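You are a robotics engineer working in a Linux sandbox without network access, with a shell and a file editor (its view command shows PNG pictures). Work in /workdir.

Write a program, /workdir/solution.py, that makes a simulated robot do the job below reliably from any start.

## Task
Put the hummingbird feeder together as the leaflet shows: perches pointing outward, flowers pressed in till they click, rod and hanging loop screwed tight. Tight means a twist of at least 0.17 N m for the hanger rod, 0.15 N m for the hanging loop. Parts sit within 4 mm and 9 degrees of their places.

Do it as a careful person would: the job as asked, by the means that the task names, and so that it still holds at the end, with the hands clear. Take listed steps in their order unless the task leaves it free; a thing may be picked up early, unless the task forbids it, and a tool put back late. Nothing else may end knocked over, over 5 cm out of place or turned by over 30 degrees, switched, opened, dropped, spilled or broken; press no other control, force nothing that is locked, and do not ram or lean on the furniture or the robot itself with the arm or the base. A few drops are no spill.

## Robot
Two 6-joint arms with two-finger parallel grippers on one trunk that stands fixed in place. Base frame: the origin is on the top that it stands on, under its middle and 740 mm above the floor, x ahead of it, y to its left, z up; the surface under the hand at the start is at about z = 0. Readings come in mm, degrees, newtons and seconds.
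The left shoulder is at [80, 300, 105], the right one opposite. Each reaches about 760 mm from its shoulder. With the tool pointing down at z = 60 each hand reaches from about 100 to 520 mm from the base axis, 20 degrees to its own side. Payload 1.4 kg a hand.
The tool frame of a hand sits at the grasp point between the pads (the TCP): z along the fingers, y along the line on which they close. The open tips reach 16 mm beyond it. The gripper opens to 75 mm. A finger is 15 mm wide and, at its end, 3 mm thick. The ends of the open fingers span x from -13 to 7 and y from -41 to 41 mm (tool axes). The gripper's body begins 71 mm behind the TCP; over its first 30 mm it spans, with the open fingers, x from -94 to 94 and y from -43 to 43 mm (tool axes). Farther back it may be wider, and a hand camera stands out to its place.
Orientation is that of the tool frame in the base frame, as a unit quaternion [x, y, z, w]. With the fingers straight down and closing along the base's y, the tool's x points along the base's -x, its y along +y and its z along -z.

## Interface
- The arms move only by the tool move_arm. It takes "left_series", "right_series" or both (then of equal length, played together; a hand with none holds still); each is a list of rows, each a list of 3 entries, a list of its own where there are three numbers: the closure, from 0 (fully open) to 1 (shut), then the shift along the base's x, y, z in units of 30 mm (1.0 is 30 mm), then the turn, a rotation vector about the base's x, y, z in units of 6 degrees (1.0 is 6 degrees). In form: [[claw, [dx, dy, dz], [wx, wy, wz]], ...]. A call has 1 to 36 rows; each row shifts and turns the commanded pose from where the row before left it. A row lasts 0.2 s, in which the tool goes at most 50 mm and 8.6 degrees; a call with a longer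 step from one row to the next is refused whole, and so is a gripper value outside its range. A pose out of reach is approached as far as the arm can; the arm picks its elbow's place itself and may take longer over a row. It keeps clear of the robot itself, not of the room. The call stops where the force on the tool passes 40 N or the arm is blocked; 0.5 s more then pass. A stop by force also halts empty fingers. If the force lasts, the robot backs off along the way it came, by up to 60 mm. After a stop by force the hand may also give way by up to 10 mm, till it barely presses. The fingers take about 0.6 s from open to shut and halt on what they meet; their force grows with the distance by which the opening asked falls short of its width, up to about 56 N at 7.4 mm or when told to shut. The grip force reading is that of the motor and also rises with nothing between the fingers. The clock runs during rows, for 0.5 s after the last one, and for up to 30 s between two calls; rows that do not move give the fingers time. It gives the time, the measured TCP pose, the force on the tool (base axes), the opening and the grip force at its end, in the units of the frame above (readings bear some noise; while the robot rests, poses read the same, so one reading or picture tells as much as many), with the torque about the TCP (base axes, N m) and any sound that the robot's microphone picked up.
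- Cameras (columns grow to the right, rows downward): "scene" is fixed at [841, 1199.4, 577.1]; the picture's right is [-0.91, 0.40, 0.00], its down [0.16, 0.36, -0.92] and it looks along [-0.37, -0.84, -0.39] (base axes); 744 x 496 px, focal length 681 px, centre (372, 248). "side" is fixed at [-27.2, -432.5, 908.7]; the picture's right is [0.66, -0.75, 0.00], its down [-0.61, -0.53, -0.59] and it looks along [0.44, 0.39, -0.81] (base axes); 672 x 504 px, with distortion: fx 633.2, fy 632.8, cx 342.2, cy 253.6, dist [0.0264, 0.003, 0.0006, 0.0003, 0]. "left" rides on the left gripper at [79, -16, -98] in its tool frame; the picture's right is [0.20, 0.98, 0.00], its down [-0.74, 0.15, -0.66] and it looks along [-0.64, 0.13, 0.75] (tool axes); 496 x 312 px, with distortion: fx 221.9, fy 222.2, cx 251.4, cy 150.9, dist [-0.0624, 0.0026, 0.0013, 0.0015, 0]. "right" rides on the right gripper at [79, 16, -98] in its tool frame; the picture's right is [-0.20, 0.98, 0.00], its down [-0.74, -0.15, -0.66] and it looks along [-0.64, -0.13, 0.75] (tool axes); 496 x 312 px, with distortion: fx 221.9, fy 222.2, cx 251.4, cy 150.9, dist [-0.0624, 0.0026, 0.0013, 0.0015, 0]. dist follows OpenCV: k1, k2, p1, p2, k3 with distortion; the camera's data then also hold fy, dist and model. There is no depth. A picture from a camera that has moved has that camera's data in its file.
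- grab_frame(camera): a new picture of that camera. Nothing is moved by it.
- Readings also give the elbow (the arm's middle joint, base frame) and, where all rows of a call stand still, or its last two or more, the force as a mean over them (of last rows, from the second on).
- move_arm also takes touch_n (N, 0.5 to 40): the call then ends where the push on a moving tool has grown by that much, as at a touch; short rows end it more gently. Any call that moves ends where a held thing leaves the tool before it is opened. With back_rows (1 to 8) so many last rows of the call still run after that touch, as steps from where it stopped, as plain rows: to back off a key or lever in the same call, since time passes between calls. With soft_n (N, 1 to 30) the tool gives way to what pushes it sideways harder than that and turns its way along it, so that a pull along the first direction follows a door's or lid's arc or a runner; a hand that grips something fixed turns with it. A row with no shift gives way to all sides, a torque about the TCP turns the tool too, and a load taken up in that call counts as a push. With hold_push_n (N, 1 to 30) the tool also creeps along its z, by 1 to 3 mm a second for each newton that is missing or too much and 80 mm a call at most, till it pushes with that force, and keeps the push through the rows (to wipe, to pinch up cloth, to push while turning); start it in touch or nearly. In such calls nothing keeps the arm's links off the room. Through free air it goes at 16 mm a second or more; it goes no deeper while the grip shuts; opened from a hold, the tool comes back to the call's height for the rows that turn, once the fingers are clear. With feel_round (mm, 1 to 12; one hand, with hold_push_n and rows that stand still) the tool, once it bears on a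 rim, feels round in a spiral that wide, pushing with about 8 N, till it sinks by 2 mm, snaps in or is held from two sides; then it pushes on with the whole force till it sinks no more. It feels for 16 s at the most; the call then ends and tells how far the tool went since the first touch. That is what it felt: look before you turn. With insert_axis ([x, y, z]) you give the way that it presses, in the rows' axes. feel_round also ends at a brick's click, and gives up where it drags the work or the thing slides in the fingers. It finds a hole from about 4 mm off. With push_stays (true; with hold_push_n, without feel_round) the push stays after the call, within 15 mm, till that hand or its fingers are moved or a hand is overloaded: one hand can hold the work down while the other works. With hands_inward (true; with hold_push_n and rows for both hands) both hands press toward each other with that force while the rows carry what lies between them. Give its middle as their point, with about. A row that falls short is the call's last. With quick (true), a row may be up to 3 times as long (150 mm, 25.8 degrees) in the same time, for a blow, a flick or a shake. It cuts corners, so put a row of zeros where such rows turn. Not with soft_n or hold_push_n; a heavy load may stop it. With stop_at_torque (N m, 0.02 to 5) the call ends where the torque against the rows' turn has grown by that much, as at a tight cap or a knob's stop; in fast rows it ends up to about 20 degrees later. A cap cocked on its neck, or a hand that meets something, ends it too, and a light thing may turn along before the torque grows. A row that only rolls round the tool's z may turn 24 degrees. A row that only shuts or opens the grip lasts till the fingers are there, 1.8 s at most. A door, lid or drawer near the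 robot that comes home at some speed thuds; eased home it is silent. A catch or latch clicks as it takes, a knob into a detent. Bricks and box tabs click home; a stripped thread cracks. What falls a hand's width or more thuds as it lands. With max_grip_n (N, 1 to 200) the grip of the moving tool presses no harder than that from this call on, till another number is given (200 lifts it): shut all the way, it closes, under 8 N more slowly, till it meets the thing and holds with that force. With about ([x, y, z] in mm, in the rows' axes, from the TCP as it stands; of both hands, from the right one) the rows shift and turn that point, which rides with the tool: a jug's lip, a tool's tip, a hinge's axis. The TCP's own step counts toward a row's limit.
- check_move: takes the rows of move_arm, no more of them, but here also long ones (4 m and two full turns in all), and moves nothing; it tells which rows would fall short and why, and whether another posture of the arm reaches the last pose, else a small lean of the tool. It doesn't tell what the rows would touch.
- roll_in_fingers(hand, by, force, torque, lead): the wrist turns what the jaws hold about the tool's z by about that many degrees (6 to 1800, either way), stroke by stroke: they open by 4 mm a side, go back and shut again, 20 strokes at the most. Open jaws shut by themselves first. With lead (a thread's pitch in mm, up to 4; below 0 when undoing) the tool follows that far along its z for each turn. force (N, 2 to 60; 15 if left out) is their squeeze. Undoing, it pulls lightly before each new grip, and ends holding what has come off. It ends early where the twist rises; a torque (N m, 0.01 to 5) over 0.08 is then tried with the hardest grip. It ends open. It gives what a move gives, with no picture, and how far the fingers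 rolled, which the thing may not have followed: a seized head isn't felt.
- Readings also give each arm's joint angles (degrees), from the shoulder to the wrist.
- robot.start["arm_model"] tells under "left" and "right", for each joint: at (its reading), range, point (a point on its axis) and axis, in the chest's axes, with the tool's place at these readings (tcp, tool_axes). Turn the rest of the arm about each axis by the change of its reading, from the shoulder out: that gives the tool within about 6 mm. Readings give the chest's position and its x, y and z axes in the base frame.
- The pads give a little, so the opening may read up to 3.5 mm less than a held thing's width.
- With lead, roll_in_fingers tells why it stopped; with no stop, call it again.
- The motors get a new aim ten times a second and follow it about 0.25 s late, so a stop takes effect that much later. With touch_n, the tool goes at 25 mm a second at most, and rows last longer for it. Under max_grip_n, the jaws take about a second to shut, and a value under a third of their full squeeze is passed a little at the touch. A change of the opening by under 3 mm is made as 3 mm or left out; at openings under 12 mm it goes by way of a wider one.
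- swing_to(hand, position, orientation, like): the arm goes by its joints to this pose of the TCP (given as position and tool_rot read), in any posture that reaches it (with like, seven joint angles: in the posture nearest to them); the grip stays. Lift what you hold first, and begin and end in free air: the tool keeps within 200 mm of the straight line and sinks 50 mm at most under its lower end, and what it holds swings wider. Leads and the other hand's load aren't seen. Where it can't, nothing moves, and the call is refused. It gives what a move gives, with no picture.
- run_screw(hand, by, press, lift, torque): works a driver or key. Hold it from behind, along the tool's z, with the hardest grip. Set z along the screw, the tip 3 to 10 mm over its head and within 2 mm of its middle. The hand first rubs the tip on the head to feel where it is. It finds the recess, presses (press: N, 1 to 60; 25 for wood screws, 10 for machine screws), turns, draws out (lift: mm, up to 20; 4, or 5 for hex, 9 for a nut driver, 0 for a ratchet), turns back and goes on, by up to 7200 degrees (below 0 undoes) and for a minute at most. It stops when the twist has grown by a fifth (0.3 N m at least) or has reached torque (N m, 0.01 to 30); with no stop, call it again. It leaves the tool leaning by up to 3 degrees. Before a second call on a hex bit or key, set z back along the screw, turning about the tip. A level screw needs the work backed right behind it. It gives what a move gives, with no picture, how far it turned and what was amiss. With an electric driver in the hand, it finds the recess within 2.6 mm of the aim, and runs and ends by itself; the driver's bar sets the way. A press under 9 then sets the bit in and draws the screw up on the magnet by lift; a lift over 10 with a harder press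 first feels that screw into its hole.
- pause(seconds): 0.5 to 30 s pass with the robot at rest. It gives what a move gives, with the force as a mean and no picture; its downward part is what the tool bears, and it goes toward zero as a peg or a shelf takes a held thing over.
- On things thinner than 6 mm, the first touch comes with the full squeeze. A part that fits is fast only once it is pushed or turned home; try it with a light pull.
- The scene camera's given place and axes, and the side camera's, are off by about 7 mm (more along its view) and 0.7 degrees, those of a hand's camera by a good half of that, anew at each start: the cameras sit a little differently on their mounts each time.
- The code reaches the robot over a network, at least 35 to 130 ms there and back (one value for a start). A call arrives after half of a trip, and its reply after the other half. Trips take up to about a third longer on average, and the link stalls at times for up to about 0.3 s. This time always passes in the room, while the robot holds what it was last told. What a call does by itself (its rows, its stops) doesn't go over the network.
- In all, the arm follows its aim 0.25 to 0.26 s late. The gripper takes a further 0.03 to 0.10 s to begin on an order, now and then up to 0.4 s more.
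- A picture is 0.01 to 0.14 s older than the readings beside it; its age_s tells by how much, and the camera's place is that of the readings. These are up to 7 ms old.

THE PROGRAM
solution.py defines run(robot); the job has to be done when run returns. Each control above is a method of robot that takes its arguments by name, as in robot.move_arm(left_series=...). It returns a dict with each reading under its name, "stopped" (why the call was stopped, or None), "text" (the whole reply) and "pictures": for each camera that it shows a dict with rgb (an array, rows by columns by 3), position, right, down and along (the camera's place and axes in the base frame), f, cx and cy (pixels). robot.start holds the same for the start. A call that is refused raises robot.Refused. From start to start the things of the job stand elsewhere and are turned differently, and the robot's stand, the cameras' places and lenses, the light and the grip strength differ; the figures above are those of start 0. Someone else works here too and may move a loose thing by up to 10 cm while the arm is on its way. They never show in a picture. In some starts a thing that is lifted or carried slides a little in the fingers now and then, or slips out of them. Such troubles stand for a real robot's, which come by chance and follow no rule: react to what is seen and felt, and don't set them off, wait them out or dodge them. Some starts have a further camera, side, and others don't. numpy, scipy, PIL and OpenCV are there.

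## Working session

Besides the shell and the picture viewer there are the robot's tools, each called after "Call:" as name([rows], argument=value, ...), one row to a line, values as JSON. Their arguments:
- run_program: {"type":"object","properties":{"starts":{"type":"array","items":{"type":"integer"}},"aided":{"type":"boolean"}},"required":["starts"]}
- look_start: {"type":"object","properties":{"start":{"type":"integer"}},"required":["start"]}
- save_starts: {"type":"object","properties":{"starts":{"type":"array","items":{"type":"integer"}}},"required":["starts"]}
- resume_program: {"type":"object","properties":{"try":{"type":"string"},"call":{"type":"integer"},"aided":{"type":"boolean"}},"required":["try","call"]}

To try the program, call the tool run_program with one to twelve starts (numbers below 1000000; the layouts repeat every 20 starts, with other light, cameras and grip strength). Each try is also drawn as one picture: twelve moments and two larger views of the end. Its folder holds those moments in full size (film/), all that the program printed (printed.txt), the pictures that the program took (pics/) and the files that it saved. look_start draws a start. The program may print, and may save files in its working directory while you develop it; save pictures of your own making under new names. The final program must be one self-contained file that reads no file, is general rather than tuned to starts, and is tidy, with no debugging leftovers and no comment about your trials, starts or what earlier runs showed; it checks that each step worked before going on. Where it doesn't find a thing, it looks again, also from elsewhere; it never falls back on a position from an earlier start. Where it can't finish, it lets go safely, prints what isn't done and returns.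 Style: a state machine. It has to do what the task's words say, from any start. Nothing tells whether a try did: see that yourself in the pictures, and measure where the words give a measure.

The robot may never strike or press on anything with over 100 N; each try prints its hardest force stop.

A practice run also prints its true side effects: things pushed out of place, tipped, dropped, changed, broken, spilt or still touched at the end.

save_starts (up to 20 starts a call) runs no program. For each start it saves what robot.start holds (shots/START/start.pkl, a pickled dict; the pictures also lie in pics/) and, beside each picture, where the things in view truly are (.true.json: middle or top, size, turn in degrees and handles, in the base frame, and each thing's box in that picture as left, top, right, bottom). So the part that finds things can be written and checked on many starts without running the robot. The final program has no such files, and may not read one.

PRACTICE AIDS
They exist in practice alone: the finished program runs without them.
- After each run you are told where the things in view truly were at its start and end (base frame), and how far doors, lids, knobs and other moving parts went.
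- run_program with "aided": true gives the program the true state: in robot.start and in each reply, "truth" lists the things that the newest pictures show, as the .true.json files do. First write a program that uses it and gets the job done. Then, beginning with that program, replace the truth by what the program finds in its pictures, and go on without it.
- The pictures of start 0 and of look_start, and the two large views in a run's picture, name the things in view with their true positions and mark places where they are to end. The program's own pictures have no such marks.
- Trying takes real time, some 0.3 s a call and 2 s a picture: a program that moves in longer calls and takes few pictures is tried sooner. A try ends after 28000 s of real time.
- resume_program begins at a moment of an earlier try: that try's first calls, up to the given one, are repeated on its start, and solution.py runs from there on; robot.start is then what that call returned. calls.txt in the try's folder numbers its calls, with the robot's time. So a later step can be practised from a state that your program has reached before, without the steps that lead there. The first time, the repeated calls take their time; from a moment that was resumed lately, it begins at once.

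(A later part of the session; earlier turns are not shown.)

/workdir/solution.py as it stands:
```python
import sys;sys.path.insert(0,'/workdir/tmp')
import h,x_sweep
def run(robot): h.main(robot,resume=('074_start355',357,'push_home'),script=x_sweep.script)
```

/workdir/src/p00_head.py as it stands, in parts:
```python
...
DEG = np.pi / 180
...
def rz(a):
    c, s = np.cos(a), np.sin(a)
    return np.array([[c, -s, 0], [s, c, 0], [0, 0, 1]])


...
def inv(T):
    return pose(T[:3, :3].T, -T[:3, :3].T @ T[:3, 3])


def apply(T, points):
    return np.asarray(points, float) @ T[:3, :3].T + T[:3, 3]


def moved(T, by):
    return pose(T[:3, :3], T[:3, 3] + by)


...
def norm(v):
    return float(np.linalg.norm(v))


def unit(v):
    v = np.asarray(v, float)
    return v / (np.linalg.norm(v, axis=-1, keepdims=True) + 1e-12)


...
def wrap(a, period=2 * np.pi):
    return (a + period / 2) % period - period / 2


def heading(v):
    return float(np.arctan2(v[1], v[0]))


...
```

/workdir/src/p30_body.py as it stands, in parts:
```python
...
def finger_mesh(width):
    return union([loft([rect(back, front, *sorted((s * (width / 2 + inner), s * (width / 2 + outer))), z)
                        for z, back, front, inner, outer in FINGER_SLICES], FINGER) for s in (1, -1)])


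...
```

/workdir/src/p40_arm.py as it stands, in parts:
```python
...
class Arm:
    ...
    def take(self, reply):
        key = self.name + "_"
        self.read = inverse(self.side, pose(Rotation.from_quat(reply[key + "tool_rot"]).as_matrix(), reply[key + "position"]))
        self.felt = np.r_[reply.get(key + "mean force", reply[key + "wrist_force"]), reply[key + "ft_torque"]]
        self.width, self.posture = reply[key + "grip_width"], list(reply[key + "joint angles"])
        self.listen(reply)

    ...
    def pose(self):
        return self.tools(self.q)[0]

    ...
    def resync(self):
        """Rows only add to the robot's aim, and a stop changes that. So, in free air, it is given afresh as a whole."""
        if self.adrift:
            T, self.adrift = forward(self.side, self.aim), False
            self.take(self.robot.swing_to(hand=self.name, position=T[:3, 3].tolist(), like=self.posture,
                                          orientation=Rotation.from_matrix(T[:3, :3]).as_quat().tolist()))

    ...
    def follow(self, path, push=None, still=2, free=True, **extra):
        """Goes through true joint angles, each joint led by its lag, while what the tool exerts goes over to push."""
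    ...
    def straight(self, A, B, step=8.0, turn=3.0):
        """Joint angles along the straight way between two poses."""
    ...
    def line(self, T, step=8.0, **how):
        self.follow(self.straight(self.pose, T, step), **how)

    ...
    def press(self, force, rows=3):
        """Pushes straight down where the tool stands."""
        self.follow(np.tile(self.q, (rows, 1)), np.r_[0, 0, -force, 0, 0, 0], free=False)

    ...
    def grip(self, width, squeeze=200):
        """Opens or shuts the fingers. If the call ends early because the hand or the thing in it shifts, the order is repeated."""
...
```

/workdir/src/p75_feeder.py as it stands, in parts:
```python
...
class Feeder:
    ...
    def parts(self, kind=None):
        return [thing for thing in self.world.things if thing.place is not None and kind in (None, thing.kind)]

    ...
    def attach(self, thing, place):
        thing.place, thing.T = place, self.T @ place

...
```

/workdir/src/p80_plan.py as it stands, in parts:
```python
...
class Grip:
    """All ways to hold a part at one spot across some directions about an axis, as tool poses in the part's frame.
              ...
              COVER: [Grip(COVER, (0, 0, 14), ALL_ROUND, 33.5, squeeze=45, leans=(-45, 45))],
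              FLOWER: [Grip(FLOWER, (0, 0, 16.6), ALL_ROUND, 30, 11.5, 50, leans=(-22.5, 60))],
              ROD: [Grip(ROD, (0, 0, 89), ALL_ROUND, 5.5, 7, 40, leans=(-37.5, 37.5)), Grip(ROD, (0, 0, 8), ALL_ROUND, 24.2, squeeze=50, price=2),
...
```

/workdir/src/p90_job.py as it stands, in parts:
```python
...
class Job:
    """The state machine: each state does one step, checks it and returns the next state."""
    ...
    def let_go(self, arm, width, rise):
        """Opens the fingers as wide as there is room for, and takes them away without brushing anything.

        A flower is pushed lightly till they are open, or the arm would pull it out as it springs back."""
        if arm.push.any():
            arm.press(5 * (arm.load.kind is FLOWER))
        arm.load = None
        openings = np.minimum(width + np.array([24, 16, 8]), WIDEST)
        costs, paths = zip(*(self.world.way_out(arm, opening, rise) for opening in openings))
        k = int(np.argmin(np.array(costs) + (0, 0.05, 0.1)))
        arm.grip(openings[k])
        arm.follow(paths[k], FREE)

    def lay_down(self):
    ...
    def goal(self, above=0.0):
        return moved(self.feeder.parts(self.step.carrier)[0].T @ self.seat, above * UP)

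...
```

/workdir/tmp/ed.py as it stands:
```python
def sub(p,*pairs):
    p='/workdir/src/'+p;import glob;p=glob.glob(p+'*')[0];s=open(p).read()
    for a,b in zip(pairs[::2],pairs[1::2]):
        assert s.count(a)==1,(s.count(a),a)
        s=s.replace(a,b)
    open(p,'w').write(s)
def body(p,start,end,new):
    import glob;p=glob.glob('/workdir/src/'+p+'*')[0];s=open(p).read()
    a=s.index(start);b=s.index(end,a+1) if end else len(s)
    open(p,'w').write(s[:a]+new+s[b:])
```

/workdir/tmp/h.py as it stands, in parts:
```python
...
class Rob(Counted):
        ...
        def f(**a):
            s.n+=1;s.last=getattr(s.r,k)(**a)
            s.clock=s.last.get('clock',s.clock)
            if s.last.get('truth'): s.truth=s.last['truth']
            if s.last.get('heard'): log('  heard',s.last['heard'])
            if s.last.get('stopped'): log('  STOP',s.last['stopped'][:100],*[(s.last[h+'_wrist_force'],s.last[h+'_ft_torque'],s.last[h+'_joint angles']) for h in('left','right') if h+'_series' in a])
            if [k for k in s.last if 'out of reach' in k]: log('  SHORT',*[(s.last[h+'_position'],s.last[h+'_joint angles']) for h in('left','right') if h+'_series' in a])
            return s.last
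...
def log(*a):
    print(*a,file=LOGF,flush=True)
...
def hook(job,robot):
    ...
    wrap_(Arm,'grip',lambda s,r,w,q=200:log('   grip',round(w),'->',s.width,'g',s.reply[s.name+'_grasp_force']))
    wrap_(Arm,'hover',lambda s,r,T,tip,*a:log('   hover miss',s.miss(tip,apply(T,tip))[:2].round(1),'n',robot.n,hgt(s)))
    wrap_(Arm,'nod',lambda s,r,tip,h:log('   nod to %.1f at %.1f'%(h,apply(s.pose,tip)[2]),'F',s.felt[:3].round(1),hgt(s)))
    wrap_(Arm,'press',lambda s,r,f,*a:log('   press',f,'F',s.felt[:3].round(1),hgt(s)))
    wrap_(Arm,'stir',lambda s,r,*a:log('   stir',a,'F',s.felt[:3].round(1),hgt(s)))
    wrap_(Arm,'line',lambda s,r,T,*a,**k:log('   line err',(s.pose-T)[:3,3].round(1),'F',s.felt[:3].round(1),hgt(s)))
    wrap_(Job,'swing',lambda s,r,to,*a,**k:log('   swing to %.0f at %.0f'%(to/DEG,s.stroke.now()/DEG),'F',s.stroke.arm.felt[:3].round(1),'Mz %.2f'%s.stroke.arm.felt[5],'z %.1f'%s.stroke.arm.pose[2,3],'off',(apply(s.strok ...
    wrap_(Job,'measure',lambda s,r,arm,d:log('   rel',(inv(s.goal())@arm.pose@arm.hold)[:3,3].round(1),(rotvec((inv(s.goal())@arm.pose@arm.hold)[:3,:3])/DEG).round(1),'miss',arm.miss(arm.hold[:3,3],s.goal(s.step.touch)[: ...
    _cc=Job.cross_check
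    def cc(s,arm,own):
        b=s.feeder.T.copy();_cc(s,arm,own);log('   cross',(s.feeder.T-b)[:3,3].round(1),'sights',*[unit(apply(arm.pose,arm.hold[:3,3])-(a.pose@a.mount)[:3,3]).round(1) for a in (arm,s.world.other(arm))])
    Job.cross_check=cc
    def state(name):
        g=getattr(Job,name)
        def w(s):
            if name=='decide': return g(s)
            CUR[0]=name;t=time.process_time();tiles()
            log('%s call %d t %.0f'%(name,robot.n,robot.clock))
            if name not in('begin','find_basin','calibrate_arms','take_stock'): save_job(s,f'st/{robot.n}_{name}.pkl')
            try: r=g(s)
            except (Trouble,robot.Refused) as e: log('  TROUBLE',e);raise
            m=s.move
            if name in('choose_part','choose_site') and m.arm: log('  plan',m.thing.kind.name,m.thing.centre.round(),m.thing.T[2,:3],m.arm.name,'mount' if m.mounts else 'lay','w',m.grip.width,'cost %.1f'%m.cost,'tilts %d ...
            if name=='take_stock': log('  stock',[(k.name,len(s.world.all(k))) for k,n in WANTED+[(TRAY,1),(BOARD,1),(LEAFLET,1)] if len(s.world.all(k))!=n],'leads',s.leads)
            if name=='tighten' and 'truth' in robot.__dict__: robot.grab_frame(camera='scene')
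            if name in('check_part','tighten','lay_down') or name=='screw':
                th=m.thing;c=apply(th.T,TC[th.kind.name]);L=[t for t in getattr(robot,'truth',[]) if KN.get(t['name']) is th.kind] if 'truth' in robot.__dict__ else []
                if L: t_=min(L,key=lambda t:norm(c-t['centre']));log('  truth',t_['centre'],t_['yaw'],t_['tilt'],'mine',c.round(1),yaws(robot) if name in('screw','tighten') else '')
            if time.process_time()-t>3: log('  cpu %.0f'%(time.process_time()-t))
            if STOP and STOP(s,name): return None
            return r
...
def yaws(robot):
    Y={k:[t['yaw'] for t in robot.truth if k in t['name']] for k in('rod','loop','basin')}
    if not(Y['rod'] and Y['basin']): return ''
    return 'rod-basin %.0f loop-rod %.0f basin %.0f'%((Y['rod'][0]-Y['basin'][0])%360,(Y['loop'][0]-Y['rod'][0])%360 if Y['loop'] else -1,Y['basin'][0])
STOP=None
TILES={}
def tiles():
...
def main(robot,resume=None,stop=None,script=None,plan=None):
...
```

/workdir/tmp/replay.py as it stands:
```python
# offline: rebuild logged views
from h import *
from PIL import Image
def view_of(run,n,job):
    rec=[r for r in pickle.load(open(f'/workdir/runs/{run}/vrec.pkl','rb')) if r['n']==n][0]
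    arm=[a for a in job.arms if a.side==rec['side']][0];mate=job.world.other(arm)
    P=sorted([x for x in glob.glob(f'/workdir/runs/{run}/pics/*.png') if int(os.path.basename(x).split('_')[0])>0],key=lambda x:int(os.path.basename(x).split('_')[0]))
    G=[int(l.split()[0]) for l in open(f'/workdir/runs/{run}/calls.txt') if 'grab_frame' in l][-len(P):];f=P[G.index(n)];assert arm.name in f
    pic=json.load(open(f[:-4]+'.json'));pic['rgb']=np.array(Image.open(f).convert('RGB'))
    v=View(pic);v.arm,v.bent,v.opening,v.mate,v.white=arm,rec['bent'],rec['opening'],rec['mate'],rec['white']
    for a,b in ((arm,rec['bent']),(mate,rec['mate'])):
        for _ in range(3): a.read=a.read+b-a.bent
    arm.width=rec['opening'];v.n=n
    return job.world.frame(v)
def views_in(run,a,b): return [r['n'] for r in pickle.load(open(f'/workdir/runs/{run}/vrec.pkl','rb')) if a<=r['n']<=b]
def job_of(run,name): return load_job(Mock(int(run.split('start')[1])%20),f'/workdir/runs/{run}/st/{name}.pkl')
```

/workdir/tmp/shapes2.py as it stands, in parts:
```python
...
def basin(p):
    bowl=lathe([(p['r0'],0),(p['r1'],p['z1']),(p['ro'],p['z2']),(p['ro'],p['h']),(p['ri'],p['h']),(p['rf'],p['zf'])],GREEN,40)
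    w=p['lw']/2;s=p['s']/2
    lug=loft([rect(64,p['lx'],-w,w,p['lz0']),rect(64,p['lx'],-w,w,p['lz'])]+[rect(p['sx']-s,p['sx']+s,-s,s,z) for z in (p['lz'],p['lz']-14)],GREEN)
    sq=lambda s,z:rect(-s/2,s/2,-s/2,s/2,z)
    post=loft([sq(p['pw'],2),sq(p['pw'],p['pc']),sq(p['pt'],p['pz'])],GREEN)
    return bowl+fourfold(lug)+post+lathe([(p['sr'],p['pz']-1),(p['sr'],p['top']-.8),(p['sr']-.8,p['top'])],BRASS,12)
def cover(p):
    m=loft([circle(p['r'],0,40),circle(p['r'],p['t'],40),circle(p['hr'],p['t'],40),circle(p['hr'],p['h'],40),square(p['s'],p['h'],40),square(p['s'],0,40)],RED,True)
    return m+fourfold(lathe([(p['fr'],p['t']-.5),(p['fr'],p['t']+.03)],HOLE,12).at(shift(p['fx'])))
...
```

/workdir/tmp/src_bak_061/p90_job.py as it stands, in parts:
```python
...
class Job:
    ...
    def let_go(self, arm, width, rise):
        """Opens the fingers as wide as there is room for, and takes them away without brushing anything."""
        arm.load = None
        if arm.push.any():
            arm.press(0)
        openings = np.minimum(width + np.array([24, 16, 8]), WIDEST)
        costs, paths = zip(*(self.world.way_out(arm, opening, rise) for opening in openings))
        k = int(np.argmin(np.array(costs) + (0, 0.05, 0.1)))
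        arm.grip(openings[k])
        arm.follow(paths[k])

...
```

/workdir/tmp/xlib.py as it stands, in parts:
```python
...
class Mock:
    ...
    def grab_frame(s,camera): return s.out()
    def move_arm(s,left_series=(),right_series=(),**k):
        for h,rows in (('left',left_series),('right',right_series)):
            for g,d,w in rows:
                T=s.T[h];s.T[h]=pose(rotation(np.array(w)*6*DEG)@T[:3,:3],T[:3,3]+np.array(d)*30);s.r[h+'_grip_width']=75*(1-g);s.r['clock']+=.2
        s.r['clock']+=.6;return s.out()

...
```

```bash
cd /workdir && head -36 runs/081_start355/log.txt | cut -c1-120; cat > tmp/x_sweep2.py <<'E'
from h import *
def script(job,robot):
    arm=job.move.arm;arm.take(robot.r.start);hold=arm.hold;goal=job.goal();T=goal@inv(hold)
    job.feeder.attach(arm.load,inv(job.feeder.T)@goal);arm.load=None;arm.push=FREE;arm.closure=1-46/75;arm.aim=arm.read.copy();arm.adrift=True
    out=unit((goal[:3,3]-job.feeder.T[:3,3])*(1,1,0));side=np.cross(UP,out);rng=np.random.default_rng(0)
    def state(): return [(t["centre"],t["yaw"],t['tilt']) for t in robot.grab_frame(camera='left')["truth"] if any(k in t["name"] for k in("basin","cover"))]
    last=state();n=0
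    for k in range(14):
        off=(3 if k<7 else 0)*out+rng.uniform(-3,3)*side
        for z,step in ((14,3),(7,2),(0,2),(5,2),(10,2),(16,2)):
            d0=(arm.pose-T)[:3,3];e=''
            try: arm.line(moved(T,off+z*UP),step,free=False)
            except Trouble as t: e=str(t)[26:110]
            s=state();d=(arm.pose-T)[:3,3]
            if s!=last or e:
                n+=1;print(k,z,e,'from out %.1f side %.1f up %.1f'%(d0@out,d0@side,d0[2]),'to out %.1f side %.1f up %.1f'%(d@out,d@side,d[2]),arm.felt[:3].round(1),s,'call',robot.n);last=s
            if n>8: return
E
sed -i 's/x_sweep/x_sweep2/g' solution.py
```

```text
   line err [ 2.7 -2.  -7. ] F [ 1.9 -2.8  0.5] 
   line err [ 0.5 -0.2 -2.8] F [ 2.  -2.1  3.7] 
   line err [-1.2 -2.3  0.2] F [-1.9  1.4 -1.3] 
   line err [ -0.6   0.8 -11.3] F [-3.1  2.  -0.6] 
   line err [-0.4  0.4 -3.1] F [ 2.3 -2.4  3. ] 
   line err [-0.2  0.1 -7.5] F [-0.4  0.7 -1.2] 
   line err [-0.6  0.9 -5.3] F [-0.4  0.2 -1. ] 
   line err [ 1.  -1.6 -3.3] F [0.  0.2 1.5] 
   line err [ 0.5  0.1 -7. ] F [-0.8  0.7 -1.4] 
   line err [-0.1 -0.3 -5. ] F [ 0.3 -0.3 -0.8] 
   line err [ 0.6 -0.4 -2.7] F [ 0.7 -1.3  1.6] 
   line err [ 1.1 -0.9 -6.3] F [-0.5  0.1 -1.1] 
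   line err [ 1.5  0.4 -8.5] F [ 2.8 -2.2  0.4] 
   line err [-0.6  2.1 -2.6] F [ 2.9 -1.5  3. ] 
   line err [ 1.1  0.6 -8. ] F [-0.2  0.2 -1.6] 
   line err [ -0.8   2.2 -10.2] F [ 2.8 -2.5  0.6] 
   line err [ 0.7  0.3 -3. ] F [ 1.7 -1.5  2.2] 
   line err [  1.    0.4 -10.1] F [-0.2  0.2 -1.9] 
   line err [ 0.   0.9 -7.5] F [-0.5  0.1 -1.2] 
   line err [ 1.2 -0.4 -2.8] F [ 1.5 -1.4  1.4] 
   line err [ -0.8   1.1 -10.3] F [-0.3 -0.  -1.6] 
   line err [ 0.3  0.2 -7. ] F [-0.3  0.8 -2. ] 
   line err [ 1.3 -1.4 -2.4] F [ 1.6 -1.8  0.6] 
   line err [ 0.1  0.4 -9.3] F [-0.3  0.2 -1.5] 
   line err [-0.6  0.3 -6.4] F [-0.2  0.4 -1.3] 
   line err [ 0.3 -0.3 -3.5] F [ 0.3 -0.4  2.1] 
   line err [ 0.3 -0.1 -8. ] F [-0.6  0.4 -1.7] 
   line err [ 1.6 -1.2 -6.1] F [ 1.5 -1.6  0.2] 
   line err [ 0.9 -0.6 -2.8] F [ 2.6 -2.   3.4] 
   line err [ 0.1  0.6 -8.5] F [-0.2  0.6 -1.7] 
   line err [-1.9 -0.8 -5.2] F [ 0.1  0.6 -0.4] 
   line err [-0.8 -0.8 -2.7] F [-1.7  0.4  4.3] 
   line err [-0.2 -1.  -7.8] F [ 1.1 -1.3 -0.6] 
   line err [ -1.4  -0.3 -12.2] F [-2.6  2.2 -0.9] 
   line err [-0.9 -0.4 -2.4] F [ 2.  -3.   3.7] 
   line err [-0.2 -1.3 -7.8] F [-0.6  0.8 -1.6] 
```

Call:
resume_program(try="074_start355", call=363, aided=true)

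```text
start 355: the program ran to its end; ended at 934 s after 169 calls; force stops 0; side effects: none; picture: runs/082_start355/film.png
truly, at the start (base frame, mm): feeder basin middle [369.0, -38.0, 34.0], turned -84.0 degrees; feeder cover middle [220.0, -280.0, 10.0], turned -99.0 degrees; bird perch middle [475.0, 265.0, 6.0], turned 86.0 degrees; bird perch middle [289.0, 104.0, 6.0], turned -6.0 degrees; bird perch middle [129.0, 188.0, 6.0], turned -42.0 degrees; bird perch middle [203.0, 347.0, 6.0], turned 71.0 degrees; ant moat middle [209.0, -116.0, 10.0], turned -155.0 degrees; feeding flower middle [255.0, 404.0, 11.0], turned 63.0 degrees; feeding flower middle [204.0, 169.0, 11.0], turned 7.0 degrees; feeding flower middle [189.0, -36.0, 11.0], turned -101.0 degrees; feeding flower middle [383.0, 101.0, 11.0], turned 88.0 degrees; hanger rod middle [420.0, -260.0, 66.0], turned -90.0 degrees; hanging loop middle [472.0, -438.0, 8.0], turned 128.0 degrees; leaflet middle [590.0, -29.0, 133.0], turned -91.0 degrees
truly, at the end (base frame, mm): feeder basin middle [308.0, -24.0, 34.0], turned -115.0 degrees; feeder cover middle [308.0, -24.0, 44.0], turned -27.0 degrees; bird perch middle [265.0, -115.0, 24.0], turned -115.0 degrees; bird perch middle [350.0, 67.0, 24.0], turned 65.0 degrees; bird perch middle [217.0, 18.0, 24.0], turned 155.0 degrees; bird perch middle [399.0, -65.0, 24.0], turned -23.0 degrees; ant moat middle [209.0, -116.0, 10.0], turned -155.0 degrees; feeding flower middle [263.0, -1.0, 40.0], turned 30.0 degrees; feeding flower middle [331.0, 21.0, 40.0], turned 3.0 degrees; feeding flower middle [285.0, -68.0, 40.0], turned -100.0 degrees; feeding flower middle [383.0, 101.0, 11.0], turned 88.0 degrees; hanger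 rod middle [420.0, -260.0, 66.0], turned -90.0 degrees; hanging loop middle [472.0, -438.0, 8.0], turned 128.0 degrees; leaflet middle [590.0, -29.0, 133.0], turned -91.0 degrees
1 5  from out 3.4 side -1.5 up -3.1 to out 2.6 side 2.3 up 10.5 [-2.   2.1 -0.8] [([308.0, -24.0, 34.0], -115.0, 0), ([308.0, -24.0, 44.0], -27.0, 0)] call 378
```

```bash
cd /workdir && cat > tmp/x_sweep3.py <<'E'
from h import *
def setup(job,robot):
    arm=job.move.arm;arm.take(robot.r.start);hold=arm.hold;goal=job.goal();T=goal@inv(hold)
    job.feeder.attach(arm.load,inv(job.feeder.T)@goal);arm.load=None;arm.push=FREE;arm.closure=1-46/75;arm.aim=arm.read.copy();arm.adrift=True
    robot.move_arm(left_series=[[arm.closure,[0,0,0.1],[0,0,0]]]*11+[[arm.closure,[0,0,0],[0,0,0]]]*2,max_grip_n=200)
    arm.take(robot.move_arm(left_series=[[arm.closure,[0,0,0.6],[0,0,0]]]*2));arm.aim=arm.read.copy();arm.resync()
    return arm,goal,T
def truth(robot):
    L=robot.grab_frame(camera='left')["truth"];b,c=[[t for t in L if k in t['name']][0] for k in('basin','cover')]
    return b['centre'][:2],b['yaw'],c['yaw']
def passes(job,robot,arm,goal,T,turn,n,low,rng,name):
    "turn: heading of the closing line relative to the port's radius"
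    last=truth(robot);J=0
    for k in range(n):
        c=np.r_[last[0],0];h=(last[2]+90)*DEG;port=c+50.1*np.array([np.cos(h),np.sin(h),0])+goal[2,3]*UP
        R=rz(h+turn*DEG-heading(T[:3,1]));A=pose(R@T[:3,:3],port+R@(T-goal)[:3,3]+np.r_[rng.uniform(-1.5,1.5,2),0]);e=''
        try:
            arm.line(moved(A,20*UP),4);arm.line(moved(A,low*UP),2.5,free=False);F=arm.felt[:3].round(1);z=(arm.pose-A)[2,3];arm.line(moved(A,20*UP),2.5)
        except Trouble as t:
            e=str(t)[26:110];arm.line(moved(arm.pose,25*UP),4);arm.resync()
        s=truth(robot)
        if e or abs(s[2]-last[2])>2 or norm(np.subtract(s[0],last[0]))>1.5: J+=1;print('  jolt',name,turn,k,e,last,'->',s)
        last=s
        if 'thud' in str(robot.last.get('heard')) or norm(np.subtract(s[0],(310,-25)))>25: return False
    print(name,'turn',turn,'low',low,'jolts',J,'z %.1f'%z,F,last);return True
def script(job,robot):
    arm,goal,T=setup(job,robot);rng=np.random.default_rng(0);print(truth(robot))
    for name,turn,n,low in (('across',-80,8,-5),('skew',-35,8,-5),('radial high',-1.5,10,1),('radial',-1.5,10,-5),('radial',0,10,-5),('radial',-3,10,-5),('radial',1.5,10,-5)):
        if not passes(job,robot,arm,goal,T,turn,n,low,rng,name): return
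E
sed -i 's/x_sweep2/x_sweep3/g' solution.py
```

```text
(no output)
```

Call:
resume_program(try="074_start355", call=363, aided=true)

```text
start 355: the program ran to its end; ended at 1269 s after 275 calls; force stops 0; side effects: none; picture: runs/083_start355/film.png
truly, at the start (base frame, mm): feeder basin middle [369.0, -38.0, 34.0], turned -84.0 degrees; feeder cover middle [220.0, -280.0, 10.0], turned -99.0 degrees; bird perch middle [475.0, 265.0, 6.0], turned 86.0 degrees; bird perch middle [289.0, 104.0, 6.0], turned -6.0 degrees; bird perch middle [129.0, 188.0, 6.0], turned -42.0 degrees; bird perch middle [203.0, 347.0, 6.0], turned 71.0 degrees; ant moat middle [209.0, -116.0, 10.0], turned -155.0 degrees; feeding flower middle [255.0, 404.0, 11.0], turned 63.0 degrees; feeding flower middle [204.0, 169.0, 11.0], turned 7.0 degrees; feeding flower middle [189.0, -36.0, 11.0], turned -101.0 degrees; feeding flower middle [383.0, 101.0, 11.0], turned 88.0 degrees; hanger rod middle [420.0, -260.0, 66.0], turned -90.0 degrees; hanging loop middle [472.0, -438.0, 8.0], turned 128.0 degrees; leaflet middle [590.0, -29.0, 133.0], turned -91.0 degrees
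truly, at the end (base frame, mm): feeder basin middle [304.0, -22.0, 34.0], turned -121.0 degrees; feeder cover middle [304.0, -22.0, 44.0], turned -33.0 degrees; bird perch middle [219.0, -33.0, 14.0], turned 58.0 degrees; bird perch middle [355.0, 64.0, 24.0], turned 59.0 degrees; bird perch middle [218.0, 30.0, 24.0], turned 149.0 degrees; bird perch middle [390.0, -74.0, 24.0], turned -31.0 degrees; ant moat middle [209.0, -116.0, 10.0], turned -155.0 degrees; feeding flower middle [262.0, 5.0, 40.0], turned 24.0 degrees; feeding flower middle [331.0, 19.0, 40.0], turned -3.0 degrees; feeding flower middle [276.0, -64.0, 40.0], turned -106.0 degrees; feeding flower middle [383.0, 101.0, 11.0], turned 88.0 degrees; hanger rod middle [420.0, -260.0, 66.0], turned -90.0 degrees; hanging loop middle [472.0, -438.0, 8.0], turned 128.0 degrees; leaflet middle [590.0, -29.0, 133.0], turned -91.0 degrees
([310.0, -25.0], -114.0, -19.0)
  jolt across -80 0  ([310.0, -25.0], -114.0, -19.0) -> ([304.0, -22.0], -121.0, -33.0)
across turn -80 low -5 jolts 1 z -2.2 [0.1 0.2 2.2] ([304.0, -22.0], -121.0, -33.0)
skew turn -35 low -5 jolts 0 z -2.1 [ 0.2 -0.5  3.7] ([304.0, -22.0], -121.0, -33.0)
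radial high turn -1.5 low 1 jolts 0 z 1.8 [ 2.8 -3.1  0.6] ([304.0, -22.0], -121.0, -33.0)
radial turn -1.5 low -5 jolts 0 z -2.5 [ 0.  -0.   3.1] ([304.0, -22.0], -121.0, -33.0)
radial turn 0 low -5 jolts 0 z -3.0 [0.  0.4 2.4] ([304.0, -22.0], -121.0, -33.0)
radial turn -3 low -5 jolts 0 z -2.4 [ 1.3 -0.9  5.4] ([304.0, -22.0], -121.0, -33.0)
radial turn 1.5 low -5 jolts 0 z -2.4 [ 0.6 -0.6  5.3] ([304.0, -22.0], -121.0, -33.0)
```

```bash
cd /workdir
cat > tmp/x_twist.py <<'E'
from x_sweep3 import *
def script(job,robot):
    arm,goal,T=setup(job,robot);rng=np.random.default_rng(1);last=truth(robot);print(last)
    def at(turn,dyaw=0):
        c=np.r_[last[0],0];h=(last[2]+90+dyaw)*DEG;port=c+50.1*np.array([np.cos(h),np.sin(h),0])+goal[2,3]*UP
        R=rz(h+turn*DEG-heading(T[:3,1]));return pose(R@T[:3,:3],port+R@(T-goal)[:3,3])
    def rel(s): return round((s[2]-s[1]+45)%90-45)
    def step(name,f):
        nonlocal last
        e=''
        try: f()
        except Trouble as t:
            e=str(t)[26:110];arm.push=FREE;arm.grip(46);arm.line(moved(arm.pose,25*UP),4);arm.resync()
        s=truth(robot);jolt=e or norm(np.subtract(s[0],last[0]))>1.5 or (name[0]=='t' and abs(rel(s)-rel(last))>4) or robot.last.get('heard')
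        out='%s %d>%d%s'%(name,rel(last),rel(s),' JOLT %s %s'%(e,s) if jolt else '');last=s;return out
    def twist(to):
        A=at(-80);B=at(-80,to-rel(last))
        arm.line(moved(A,20*UP),4);arm.line(moved(A,1*UP),2.5,free=False);arm.grip(0,50);arm.press(4);arm.line(moved(B,(arm.pose-B)[2,3]*UP),1.5,free=False)
        arm.press(5);arm.grip(46);arm.follow(arm.straight(arm.pose,moved(arm.pose,25*UP),2.5),FREE)
    def touch(drag):
        A=at(-80);B=at(-80,drag)
        arm.line(moved(A,20*UP),4);arm.line(moved(A,-5*UP),2.5,free=False);arm.line(moved(B,-5*UP),1.5,free=False);arm.line(moved(B,20*UP),2.5)
    for to in (0,8,-8,8,-8,6,-6,10,-10,8,-8,6,-6,8):
        L=[step('grip%+d'%to,lambda:twist(to))]+[step('touch%+d'%d,lambda:touch(d)) for d in (0,2*np.sign(to))]
        print(' | '.join(L))
        if norm(np.subtract(last[0],(310,-25)))>30: return
E
sed -i 's/x_sweep3/x_twist/g' solution.py
```

```text
(no output)
```

Call:
resume_program(try="074_start355", call=363, aided=true)

```text
start 355: the program ran to its end; ended at 1260 s after 270 calls; force stops 0; side effects: none; picture: runs/084_start355/film.png
truly, at the start (base frame, mm): feeder basin middle [369.0, -38.0, 34.0], turned -84.0 degrees; feeder cover middle [220.0, -280.0, 10.0], turned -99.0 degrees; bird perch middle [475.0, 265.0, 6.0], turned 86.0 degrees; bird perch middle [289.0, 104.0, 6.0], turned -6.0 degrees; bird perch middle [129.0, 188.0, 6.0], turned -42.0 degrees; bird perch middle [203.0, 347.0, 6.0], turned 71.0 degrees; ant moat middle [209.0, -116.0, 10.0], turned -155.0 degrees; feeding flower middle [255.0, 404.0, 11.0], turned 63.0 degrees; feeding flower middle [204.0, 169.0, 11.0], turned 7.0 degrees; feeding flower middle [189.0, -36.0, 11.0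], turned -101.0 degrees; feeding flower middle [383.0, 101.0, 11.0], turned 88.0 degrees; hanger rod middle [420.0, -260.0, 66.0], turned -90.0 degrees; hanging loop middle [472.0, -438.0, 8.0], turned 128.0 degrees; leaflet middle [590.0, -29.0, 133.0], turned -91.0 degrees
truly, at the end (base frame, mm): feeder basin middle [305.0, -24.0, 34.0], turned -120.0 degrees; feeder cover middle [305.0, -24.0, 44.0], turned -26.0 degrees; bird perch middle [286.0, -2.0, 55.0], turned 65.0 degrees; bird perch middle [355.0, 63.0, 24.0], turned 60.0 degrees; bird perch middle [218.0, 26.0, 24.0], turned 150.0 degrees; bird perch middle [392.0, -74.0, 24.0], turned -29.0 degrees; ant moat middle [209.0, -116.0, 10.0], turned -155.0 degrees; feeding flower middle [260.0, -2.0, 40.0], turned 31.0 degrees; feeding flower middle [327.0, 21.0, 40.0], turned 4.0 degrees; feeding flower middle [283.0, -69.0, 40.0], turned -98.0 degrees; feeding flower middle [383.0, 101.0, 11.0], turned 88.0 degrees; hanger rod middle [420.0, -260.0, 66.0], turned -90.0 degrees; hanging loop middle [472.0, -438.0, 8.0], turned 128.0 degrees; leaflet middle [590.0, -29.0, 133.0], turned -91.0 degrees
([310.0, -25.0], -114.0, -19.0)
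grip+0 5>3 | touch+0 3>3 | touch+0 3>3
grip+8 3>4 | touch+0 4>4 | touch+2 4>-1 JOLT  ([305.0, -24.0], -120.0, -31.0)
grip-8 -1>-4 | touch+0 -4>-4 | touch-2 -4>-4
grip+8 -4>2 | touch+0 2>2 | touch+2 2>2
grip-8 2>-3 | touch+0 -3>-3 | touch-2 -3>-3
grip+6 -3>1 | touch+0 1>1 | touch+2 1>1
grip-6 1>-2 | touch+0 -2>-2 | touch-2 -2>-2
grip+10 -2>4 | touch+0 4>4 | touch+2 4>4
grip-10 4>-4 | touch+0 -4>-4 | touch-2 -4>-4
grip+8 -4>3 | touch+0 3>3 | touch+2 3>3
grip-8 3>-4 | touch+0 -4>-4 | touch-2 -4>-4
grip+6 -4>4 | touch+0 4>4 | touch+2 4>4
grip-6 4>-1 | touch+0 -1>-1 | touch-2 -1>-1
grip+8 -1>4 | touch+0 4>4 | touch+2 4>4
```

```bash
cd /workdir && python - <<'E'
s=open('tmp/x_twist.py').read()
i=s.index("    for to in (0,8,-8")
s=s[:i]+'''    for to,n in PLAN:
        L=[step('grip%+d'%to,lambda:twist(to))]
        for k in range(n): L.append(step('touch%+d'%(d:=(2,-2,2,0)[k%4]*(-1 if to<-5 else 1)),lambda:touch(d)))
        print(' | '.join(L).replace('touch','t'),last)
        if norm(np.subtract(last[0],(310,-25)))>30: return
PLAN=[(-3,20),(-8,8),(2,8),(8,8),(10,8),(10,8)]
'''
open('tmp/x_twist.py','w').write(s)
E
```

```text
(no output)
```

Call:
resume_program(try="074_start355", call=363, aided=true)

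```text
start 355: the program ran to its end; ended at 1409 s after 358 calls; force stops 0; side effects: none; picture: runs/085_start355/film.png
truly, at the start (base frame, mm): feeder basin middle [369.0, -38.0, 34.0], turned -84.0 degrees; feeder cover middle [220.0, -280.0, 10.0], turned -99.0 degrees; bird perch middle [475.0, 265.0, 6.0], turned 86.0 degrees; bird perch middle [289.0, 104.0, 6.0], turned -6.0 degrees; bird perch middle [129.0, 188.0, 6.0], turned -42.0 degrees; bird perch middle [203.0, 347.0, 6.0], turned 71.0 degrees; ant moat middle [209.0, -116.0, 10.0], turned -155.0 degrees; feeding flower middle [255.0, 404.0, 11.0], turned 63.0 degrees; feeding flower middle [204.0, 169.0, 11.0], turned 7.0 degrees; feeding flower middle [189.0, -36.0, 11.0], turned -101.0 degrees; feeding flower middle [383.0, 101.0, 11.0], turned 88.0 degrees; hanger rod middle [420.0, -260.0, 66.0], turned -90.0 degrees; hanging loop middle [472.0, -438.0, 8.0], turned 128.0 degrees; leaflet middle [590.0, -29.0, 133.0], turned -91.0 degrees
truly, at the end (base frame, mm): feeder basin middle [301.0, -27.0, 34.0], turned -131.0 degrees; feeder cover middle [301.0, -27.0, 44.0], turned -41.0 degrees; bird perch middle [454.0, 6.0, 15.0], turned 146.0 degrees; bird perch middle [366.0, 49.0, 24.0], turned 51.0 degrees; bird perch middle [355.0, 96.0, 14.0], turned 31.0 degrees; bird perch middle [377.0, -92.0, 24.0], turned -41.0 degrees; ant moat middle [209.0, -116.0, 10.0], turned -155.0 degrees; feeding flower middle [263.0, 5.0, 40.0], turned 17.0 degrees; feeding flower middle [333.0, 11.0, 40.0], turned 1.0 degrees; feeding flower middle [268.0, -65.0, 40.0], turned -113.0 degrees; feeding flower middle [384.0, 100.0, 11.0], turned 91.0 degrees; hanger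 rod middle [420.0, -260.0, 66.0], turned -90.0 degrees; hanging loop middle [472.0, -438.0, 8.0], turned 128.0 degrees; leaflet middle [590.0, -29.0, 133.0], turned -91.0 degrees
([310.0, -25.0], -114.0, -19.0)
grip-3 5>0 | t+2 0>0 | t-2 0>0 | t+2 0>0 | t+0 0>0 | t+2 0>0 | t-2 0>0 | t+2 0>0 | t+0 0>0 | t+2 0>0 | t-2 0>0 | t+2 0>0 | t+0 0>0 | t+2 0>0 | t-2 0>0 | t+2 0>0 | t+0 0>0 | t+2 0>-1 | t-2 -1>-1 | t+2 -1>-1 | t+0 -1>-1 ([310.0, -25.0], -114.0, -25.0)
grip-8 -1>-2 | t-2 -2>-2 | t+2 -2>-2 | t-2 -2>-2 | t+0 -2>-2 | t-2 -2>-2 | t+2 -2>-2 | t-2 -2>-2 | t+0 -2>-2 ([310.0, -25.0], -114.0, -26.0)
grip+2 -2>1 | t+2 1>1 | t-2 1>2 JOLT  ([320.0, -36.0], -109.0, -17.0) | t+2 2>2 | t+0 2>2 | t+2 2>2 | t-2 2>2 | t+2 2>2 | t+0 2>2 ([320.0, -36.0], -109.0, -17.0)
grip+8 2>4 | t+2 4>0 JOLT  ([313.0, -34.0], -116.0, -26.0) | t-2 0>0 | t+2 0>0 | t+0 0>1 | t+2 1>1 | t-2 1>1 | t+2 1>1 | t+0 1>1 ([313.0, -34.0], -117.0, -26.0)
grip+10 1>4 | t+2 4>0 JOLT  ([307.0, -30.0], -124.0, -34.0) | t-2 0>-1 | t+2 -1>-1 | t+0 -1>-1 | t+2 -1>-1 | t-2 -1>-1 | t+2 -1>-1 | t+0 -1>-1 ([307.0, -30.0], -124.0, -35.0)
grip+10 -1>4 | t+2 4>4 | t-2 4>4 | t+2 4>0 JOLT  ([301.0, -27.0], -131.0, -41.0) | t+0 0>0 | t+2 0>0 | t-2 0>0 | t+2 0>0 | t+0 0>0 ([301.0, -27.0], -131.0, -41.0)
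```

```bash
cd /workdir
cd tmp && cat > q_gap.py <<'E'
from replay import *
import re
R=[]
for r in sorted(glob.glob('/workdir/runs/06[09]_start*')+glob.glob('/workdir/runs/07[234]_start*')):
    run=os.path.basename(r);L=open(r+'/log.txt').read()
    for m in re.finditer(r'^push_home call (\d+).*\n((?:  .*\n)+)',L,re.M):
        if 'press 9' not in m.group(2): continue
        try: job=job_of(run,m.group(1)+'_push_home')
        except Exception as e: continue
        arm=job.move.arm;T=job.goal()@inv(arm.hold);top=job.feeder.parts(COVER)[0].T[2,3]+5.7
        tip=apply(T,finger_mesh(30).V)[:,2].min()-top
        H=[float(x) for x in re.findall(r'press (?:9|16) .* h (-?[\d.]+)',m.group(2))]
        R.append((tip,H[-1],tip+H[-1],np.arccos(-T[2,2])/DEG,apply(arm.hold,(0,0,16.6))[2]))
        if tip+H[-1]<3.2: print(run,m.group(1),np.round(R[-1],1))
R=np.array(R);print(len(R));print(np.percentile(R,[0,5,25,50,75,95,100],axis=0).round(1))
E
timeout 500 python q_gap.py; sed -n 60,109p ../src/p75_feeder.py
```

```text
060_start222 329 [1.5 1.3 2.8 8.8 9.9]
060_start231 346 [ 2.3  0.4  2.7 10.9 10.6]
060_start232 296 [0.4 2.2 2.6 8.3 8.7]
060_start235 283 [ 3.1 -0.5  2.6  4.5 11.2]
069_start321 332 [ 0.1  2.7  2.8 23.   9.3]
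069_start321 369 [ 0.3  2.5  2.8 15.4  9.7]
069_start323 386 [0.9 0.9 1.8 5.7 9.2]
069_start323 440 [ 3.  -0.2  2.8 15.1 11. ]
069_start325 306 [ 2.9  0.1  3.   6.4 11.2]
069_start338 324 [ 3.1 -0.8  2.3  6.8 11.5]
069_start338 348 [ 2.4  0.2  2.6  7.3 10.6]
069_start338 373 [ 2.   0.6  2.6 14.7 11.5]
072_start341 461 [ 1.   1.5  2.5 14.8 10.5]
072_start342 354 [ 2.4  0.4  2.8  6.4 10.3]
072_start344 356 [0.4 2.2 2.6 8.5 8.6]
072_start344 492 [ 2.4  0.1  2.5  6.  10.8]
072_start345 326 [0.5 2.4 2.9 6.9 9.1]
072_start345 362 [1.1 1.9 3.  6.1 9.6]
072_start345 402 [ 1.8  1.3  3.1 14.  11.6]
072_start346 298 [ 2.8  0.4  3.2  7.  11. ]
072_start346 326 [ 2.3  0.8  3.1 15.5 10.8]
072_start349 329 [ 0.6  1.9  2.5 15.1  9.9]
072_start349 366 [ 1.8  0.9  2.7 20.9  9.5]
073_start347 366 [1.  1.4 2.4 6.6 9.1]
073_start347 390 [ 1.3  0.6  1.9 13.2 10.5]
073_start347 414 [-0.2  2.7  2.5 21.5  9.4]
073_start350 338 [-1.1  3.2  2.1 20.3  7.5]
073_start352 381 [ 0.1  2.7  2.8 12.5  8.6]
073_start352 431 [ 0.5  2.6  3.1 20.5  8.8]
073_start352 497 [ 2.2  0.4  2.6  7.6 10.6]
074_start353 345 [ 2.1  0.   2.1  7.9 10.5]
074_start354 302 [ 1.2  0.1  1.3  6.6 10. ]
074_start354 396 [ 1.7  1.4  3.1 21.8 11. ]
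074_start355 286 [1.8 1.1 2.9 6.6 9.6]
074_start355 329 [ 3.3 -1.2  2.1  5.9 11.2]
074_start355 357 [ 3.2 -0.6  2.6  6.3 12.1]
074_start356 364 [ 1.9  0.8  2.7  6.4 10.3]
074_start357 290 [0.9 1.3 2.2 6.2 9.6]
074_start357 329 [ 2.   0.8  2.8 14.5 10.4]
074_start358 308 [ 2.2 -0.2  2.   7.2 10.8]
074_start358 435 [1.7 1.3 3.  6.1 9.6]
120
[[-2.2 -1.4  1.3  4.5  7. ]
 [ 0.1 -0.8  2.1  6.   8.6]
 [ 1.6  0.3  2.8  6.9 10.2]
 [ 2.4  1.2  3.7 13.6 11.2]
 [ 3.7  1.9  4.6 16.7 12.3]
 [ 5.2  3.6  6.4 31.9 14. ]
 [ 6.4  6.   7.4 38.5 15. ]]
        for thing in self.parts():
            thing.T = T @ thing.place

    def attach(self, thing, place):
        thing.place, thing.T = place, self.T @ place

    def free_seats(self, step):
        """The seats of a step that are still empty, in the frame of what carries them."""
        carrier = self.parts(step.carrier)[0]
        return [seat for seat in step.seats if all(gap(carrier.place @ seat, thing.place)[0] > 20 for thing in self.parts(step.kind))]

    def seats(self, step):
        """All poses in which a part may go on in a step, in the frame of what carries it."""
        return np.vstack([seat @ step.turns for seat in self.free_seats(step)])

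    def goals(self, step):
        return self.parts(step.carrier)[0].T @ self.seats(step)

    def slack(self, step):
        """Whether a part of a step is on, but has yet to be clicked in or screwed tight."""
        if step.kind is FLOWER:
            return self.unclicked > 0
        return step.thread is not None and not all(thing.tight for thing in self.parts(step.kind))

    def steps_left(self):
        return [step for step in STEPS if len(self.parts(step.kind)) < len(step.seats) or self.slack(step)]

    def sight(self, views, others=None, doubt=4.0):
        """Corrects the feeder's pose by some views; tells whether they bear it out."""
        mesh, prior = self.mesh(), levelled(self.T)
        info = spread((doubt, doubt, 1), (0.5, 0.5, doubt / 2))
        found = fit(views, mesh, self.T, info, others, prior=prior, centre=BASIN.centre, most=400)
        if found.score < 0.6 and found.seen > 60:
            again = fit(views, mesh, best_shift(views[0], mesh, self.T, 24, others), info / 9, others, 16, prior, BASIN.centre, 400)
            found = again if again.score > found.score + 0.1 else found
        if found.score > 0.45:
            self.move_to(found.T)
        return found.score > 0.45 or found.seen < 60

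    def sight_cover(self, views, *others):
        """The cover has a little play on its post, which shifts the flowers' holes."""
        cover = self.parts(COVER)[0]
        riders = [cover] + self.parts(FLOWER)
        mesh = union([thing.kind.mesh.at(inv(cover.T) @ thing.T) for thing in riders])
        found = fit(views, mesh, cover.T, spread((0.5, 0.5, 0.1), (0.05, 0.05, 2)), union([self.mesh(riders).at(self.T), *others]), 4, most=500)
        turn = pose(rz(heading((inv(cover.T) @ found.T)[:3, 0])))
        for thing in riders:
            self.attach(thing, turn @ thing.place)
```

```bash
cd /workdir && grep -c heard runs/084_start355/log.txt runs/085_start355/log.txt; grep heard runs/08[45]_start355/log.txt | head; grep -n "def wrap" -A4 src/p00_head.py; grep -n "def heading" -A4 src/p00_head.py; cp -r src tmp/src_bak_074; cd tmp && python - <<'E'
from ed import *
sub('p80','''FLOWER: [Grip(FLOWER, (0, 0, 16.6), ALL_ROUND, 30, 11.5, 50, leans=(-22.5, 60))],''','''FLOWER: [Grip(FLOWER, (0, 0, 16.6), ALL_ROUND, 30, 13, 50, leans=(-22.5, 60))],''')
sub('p75','''        turn = pose(rz(heading((inv(cover.T) @ found.T)[:3, 0])))
        for thing in riders:
            self.attach(thing, turn @ thing.place)
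''','''        self.turn_cover(heading((inv(cover.T) @ found.T)[:3, 0]))

    def turn_cover(self, angle):
        for thing in self.parts(COVER) + self.parts(FLOWER):
            self.attach(thing, pose(rz(angle)) @ thing.place)

    def skew(self, port):
        """How far the cover is turned from the middle of its play, if one of its holes is at a given point."""
        return wrap(heading(apply(inv(self.T), port)), 90 * DEG)
''')
sub('p90','''        """Opens the fingers as wide as there is room for, and takes them away without brushing anything.

        A flower is pushed lightly till they are open, or the arm would pull it out as it springs back."""
        if arm.push.any():
            arm.press(5 * (arm.load.kind is FLOWER))
        arm.load = None
''','''        """Opens the fingers as wide as there is room for, and takes them away without brushing anything."""
        arm.load = None
''')
sub('p90','''        arm.follow(paths[k], FREE)
''','''        arm.push = FREE
        arm.follow(paths[k])
''')
E
grep -n "let_go\|push=" ../src/p90_job.py
```

```text
runs/084_start355/log.txt:0
runs/085_start355/log.txt:0
103:def wrap(a, period=2 * np.pi):
104-    return (a + period / 2) % period - period / 2
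105-
106-
107-def heading(v):
107:def heading(v):
108-    return float(np.arctan2(v[1], v[0]))
109-
110-
111-def sigmoid(x):
301:        arm.line(moved(T, LIFT * UP), 5, push=np.r_[0, 0, BASIN_WEIGHT * (thing.kind is BASIN), 0, 0, 0])
316:    def let_go(self, arm, width, rise):
340:        self.let_go(arm, move.grip.width, LIFT)
454:        self.let_go(arm, self.move.grip.width, step.rise)
```

```bash
cd /workdir/tmp && python - <<'E'
from ed import *
sub('p90','''without brushing anything."""
        arm.load = None
''','''without brushing anything."""
        if arm.push.any() and arm.load.kind is not FLOWER:
            arm.press(0)
        arm.load = None
''')
sub('p90','''        self.let_go(arm, self.move.grip.width, step.rise)
        return self.check_part
''','''        if step.kind is FLOWER:
            with contextlib.suppress(Trouble):
                self.ease_flower(arm)
        self.let_go(arm, self.move.grip.width, step.rise)
        return self.check_part

    def ease_flower(self, arm):
        """Leaves a light push on a flower, or the arm would pull it out as it springs back.

        It also turns the cover back to the middle of its play, since at the ends a mere touch can make the cover jump."""
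        feeder, stem = self.feeder, arm.hold[:3, 3]
        arm.press(5)
        skew = feeder.skew(apply(arm.pose, stem))
        if abs(skew) > 1.8 * DEG:
            arm.line(moved(arm.pose, np.cross(arm.load.centre - feeder.basin.centre, skew * UP)), 1.5, free=False)
        feeder.turn_cover(feeder.skew(apply(arm.pose, stem)) - feeder.skew(arm.load.centre))
''')
s=open('h.py').read()
s=s.replace('''    _cc=Job.cross_check
''','''    _ef=Job.ease_flower
    def ef(s,arm):
        sk=lambda:s.feeder.skew(apply(arm.pose,arm.hold[:3,3]))/DEG
        a,b=s.feeder.skew(arm.load.centre)/DEG,sk();_ef(s,arm)
        log('   ease was %.1f now %.1f then %.1f gap %.1f depth %.1f'%(a,b,sk(),apply(arm.pose,finger_mesh(30).V)[:,2].min()-s.feeder.parts(COVER)[0].T[2,3]-5.7,apply(arm.hold,(0,0,16.6))[2]))
    Job.ease_flower=ef
    _cc=Job.cross_check
''')
s=s.replace('''yaws(robot) if name in('screw','tighten') else '')''','''yaws(robot) if name in('screw','tighten') else skews(robot))''')
s=s.replace('''STOP=None
TILES''','''def skews(robot):
    Y={k:[t['yaw'] for t in robot.truth if k in t['name']] for k in('cover','basin')}
    return 'skew %d'%round((Y['cover'][0]-Y['basin'][0]+45)%90-45) if all(Y.values()) else ''
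STOP=None
TILES''')
open('h.py','w').write(s)
E
cd /workdir; cat > solution.py <<'E'
import sys;sys.path.insert(0,'/workdir/tmp')
import h
def run(robot): h.main(robot,resume=('074_start355',357,'push_home'),stop=lambda job,name:name=='check_part' and len(job.feeder.parts(h.ROD))>0)
E
sed -n 316,327p src/p90_job.py
```

```text
    def let_go(self, arm, width, rise):
        """Opens the fingers as wide as there is room for, and takes them away without brushing anything."""
        if arm.push.any() and arm.load.kind is not FLOWER:
            arm.press(0)
        arm.load = None
        openings = np.minimum(width + np.array([24, 16, 8]), WIDEST)
        costs, paths = zip(*(self.world.way_out(arm, opening, rise) for opening in openings))
        k = int(np.argmin(np.array(costs) + (0, 0.05, 0.1)))
        arm.grip(openings[k])
        arm.push = FREE
        arm.follow(paths[k])
```

Call:
resume_program(try="074_start355", call=357, aided=true)

```text
start 355: the program ran to its end; ended at 977 s after 107 calls; force stops 0; side effects: none; picture: runs/086_start355/film.png
truly, at the start (base frame, mm): feeder basin middle [369.0, -38.0, 34.0], turned -84.0 degrees; feeder cover middle [220.0, -280.0, 10.0], turned -99.0 degrees; bird perch middle [475.0, 265.0, 6.0], turned 86.0 degrees; bird perch middle [289.0, 104.0, 6.0], turned -6.0 degrees; bird perch middle [129.0, 188.0, 6.0], turned -42.0 degrees; bird perch middle [203.0, 347.0, 6.0], turned 71.0 degrees; ant moat middle [209.0, -116.0, 10.0], turned -155.0 degrees; feeding flower middle [255.0, 404.0, 11.0], turned 63.0 degrees; feeding flower middle [204.0, 169.0, 11.0], turned 7.0 degrees; feeding flower middle [189.0, -36.0, 11.0], turned -101.0 degrees; feeding flower middle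 [383.0, 101.0, 11.0], turned 88.0 degrees; hanger rod middle [420.0, -260.0, 66.0], turned -90.0 degrees; hanging loop middle [472.0, -438.0, 8.0], turned 128.0 degrees; leaflet middle [590.0, -29.0, 133.0], turned -91.0 degrees
truly, at the end (base frame, mm): feeder basin middle [310.0, -25.0, 34.0], turned -114.0 degrees; feeder cover middle [310.0, -25.0, 44.0], turned -20.0 degrees; bird perch middle [270.0, -117.0, 24.0], turned -114.0 degrees; bird perch middle [351.0, 67.0, 24.0], turned 66.0 degrees; bird perch middle [219.0, 15.0, 24.0], turned 156.0 degrees; bird perch middle [402.0, -65.0, 24.0], turned -24.0 degrees; ant moat middle [209.0, -116.0, 10.0], turned -155.0 degrees; feeding flower middle [263.0, -8.0, 40.0], turned 37.0 degrees; feeding flower middle [328.0, 22.0, 40.0], turned 10.0 degrees; feeding flower middle [293.0, -72.0, 40.0], turned -93.0 degrees; feeding flower middle [357.0, -42.0, 40.0], turned 104.0 degrees; hanger rod middle [310.0, -25.0, 113.0], turned -36.0 degrees; hanging loop middle [472.0, -438.0, 8.0], turned 128.0 degrees
flower 3 is on
line_up: the flower is not seen well in the fingers
flower 4 is on
approach: the rod is not as it was seen
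rod 1 is on
not done: rod, moat, loop
```

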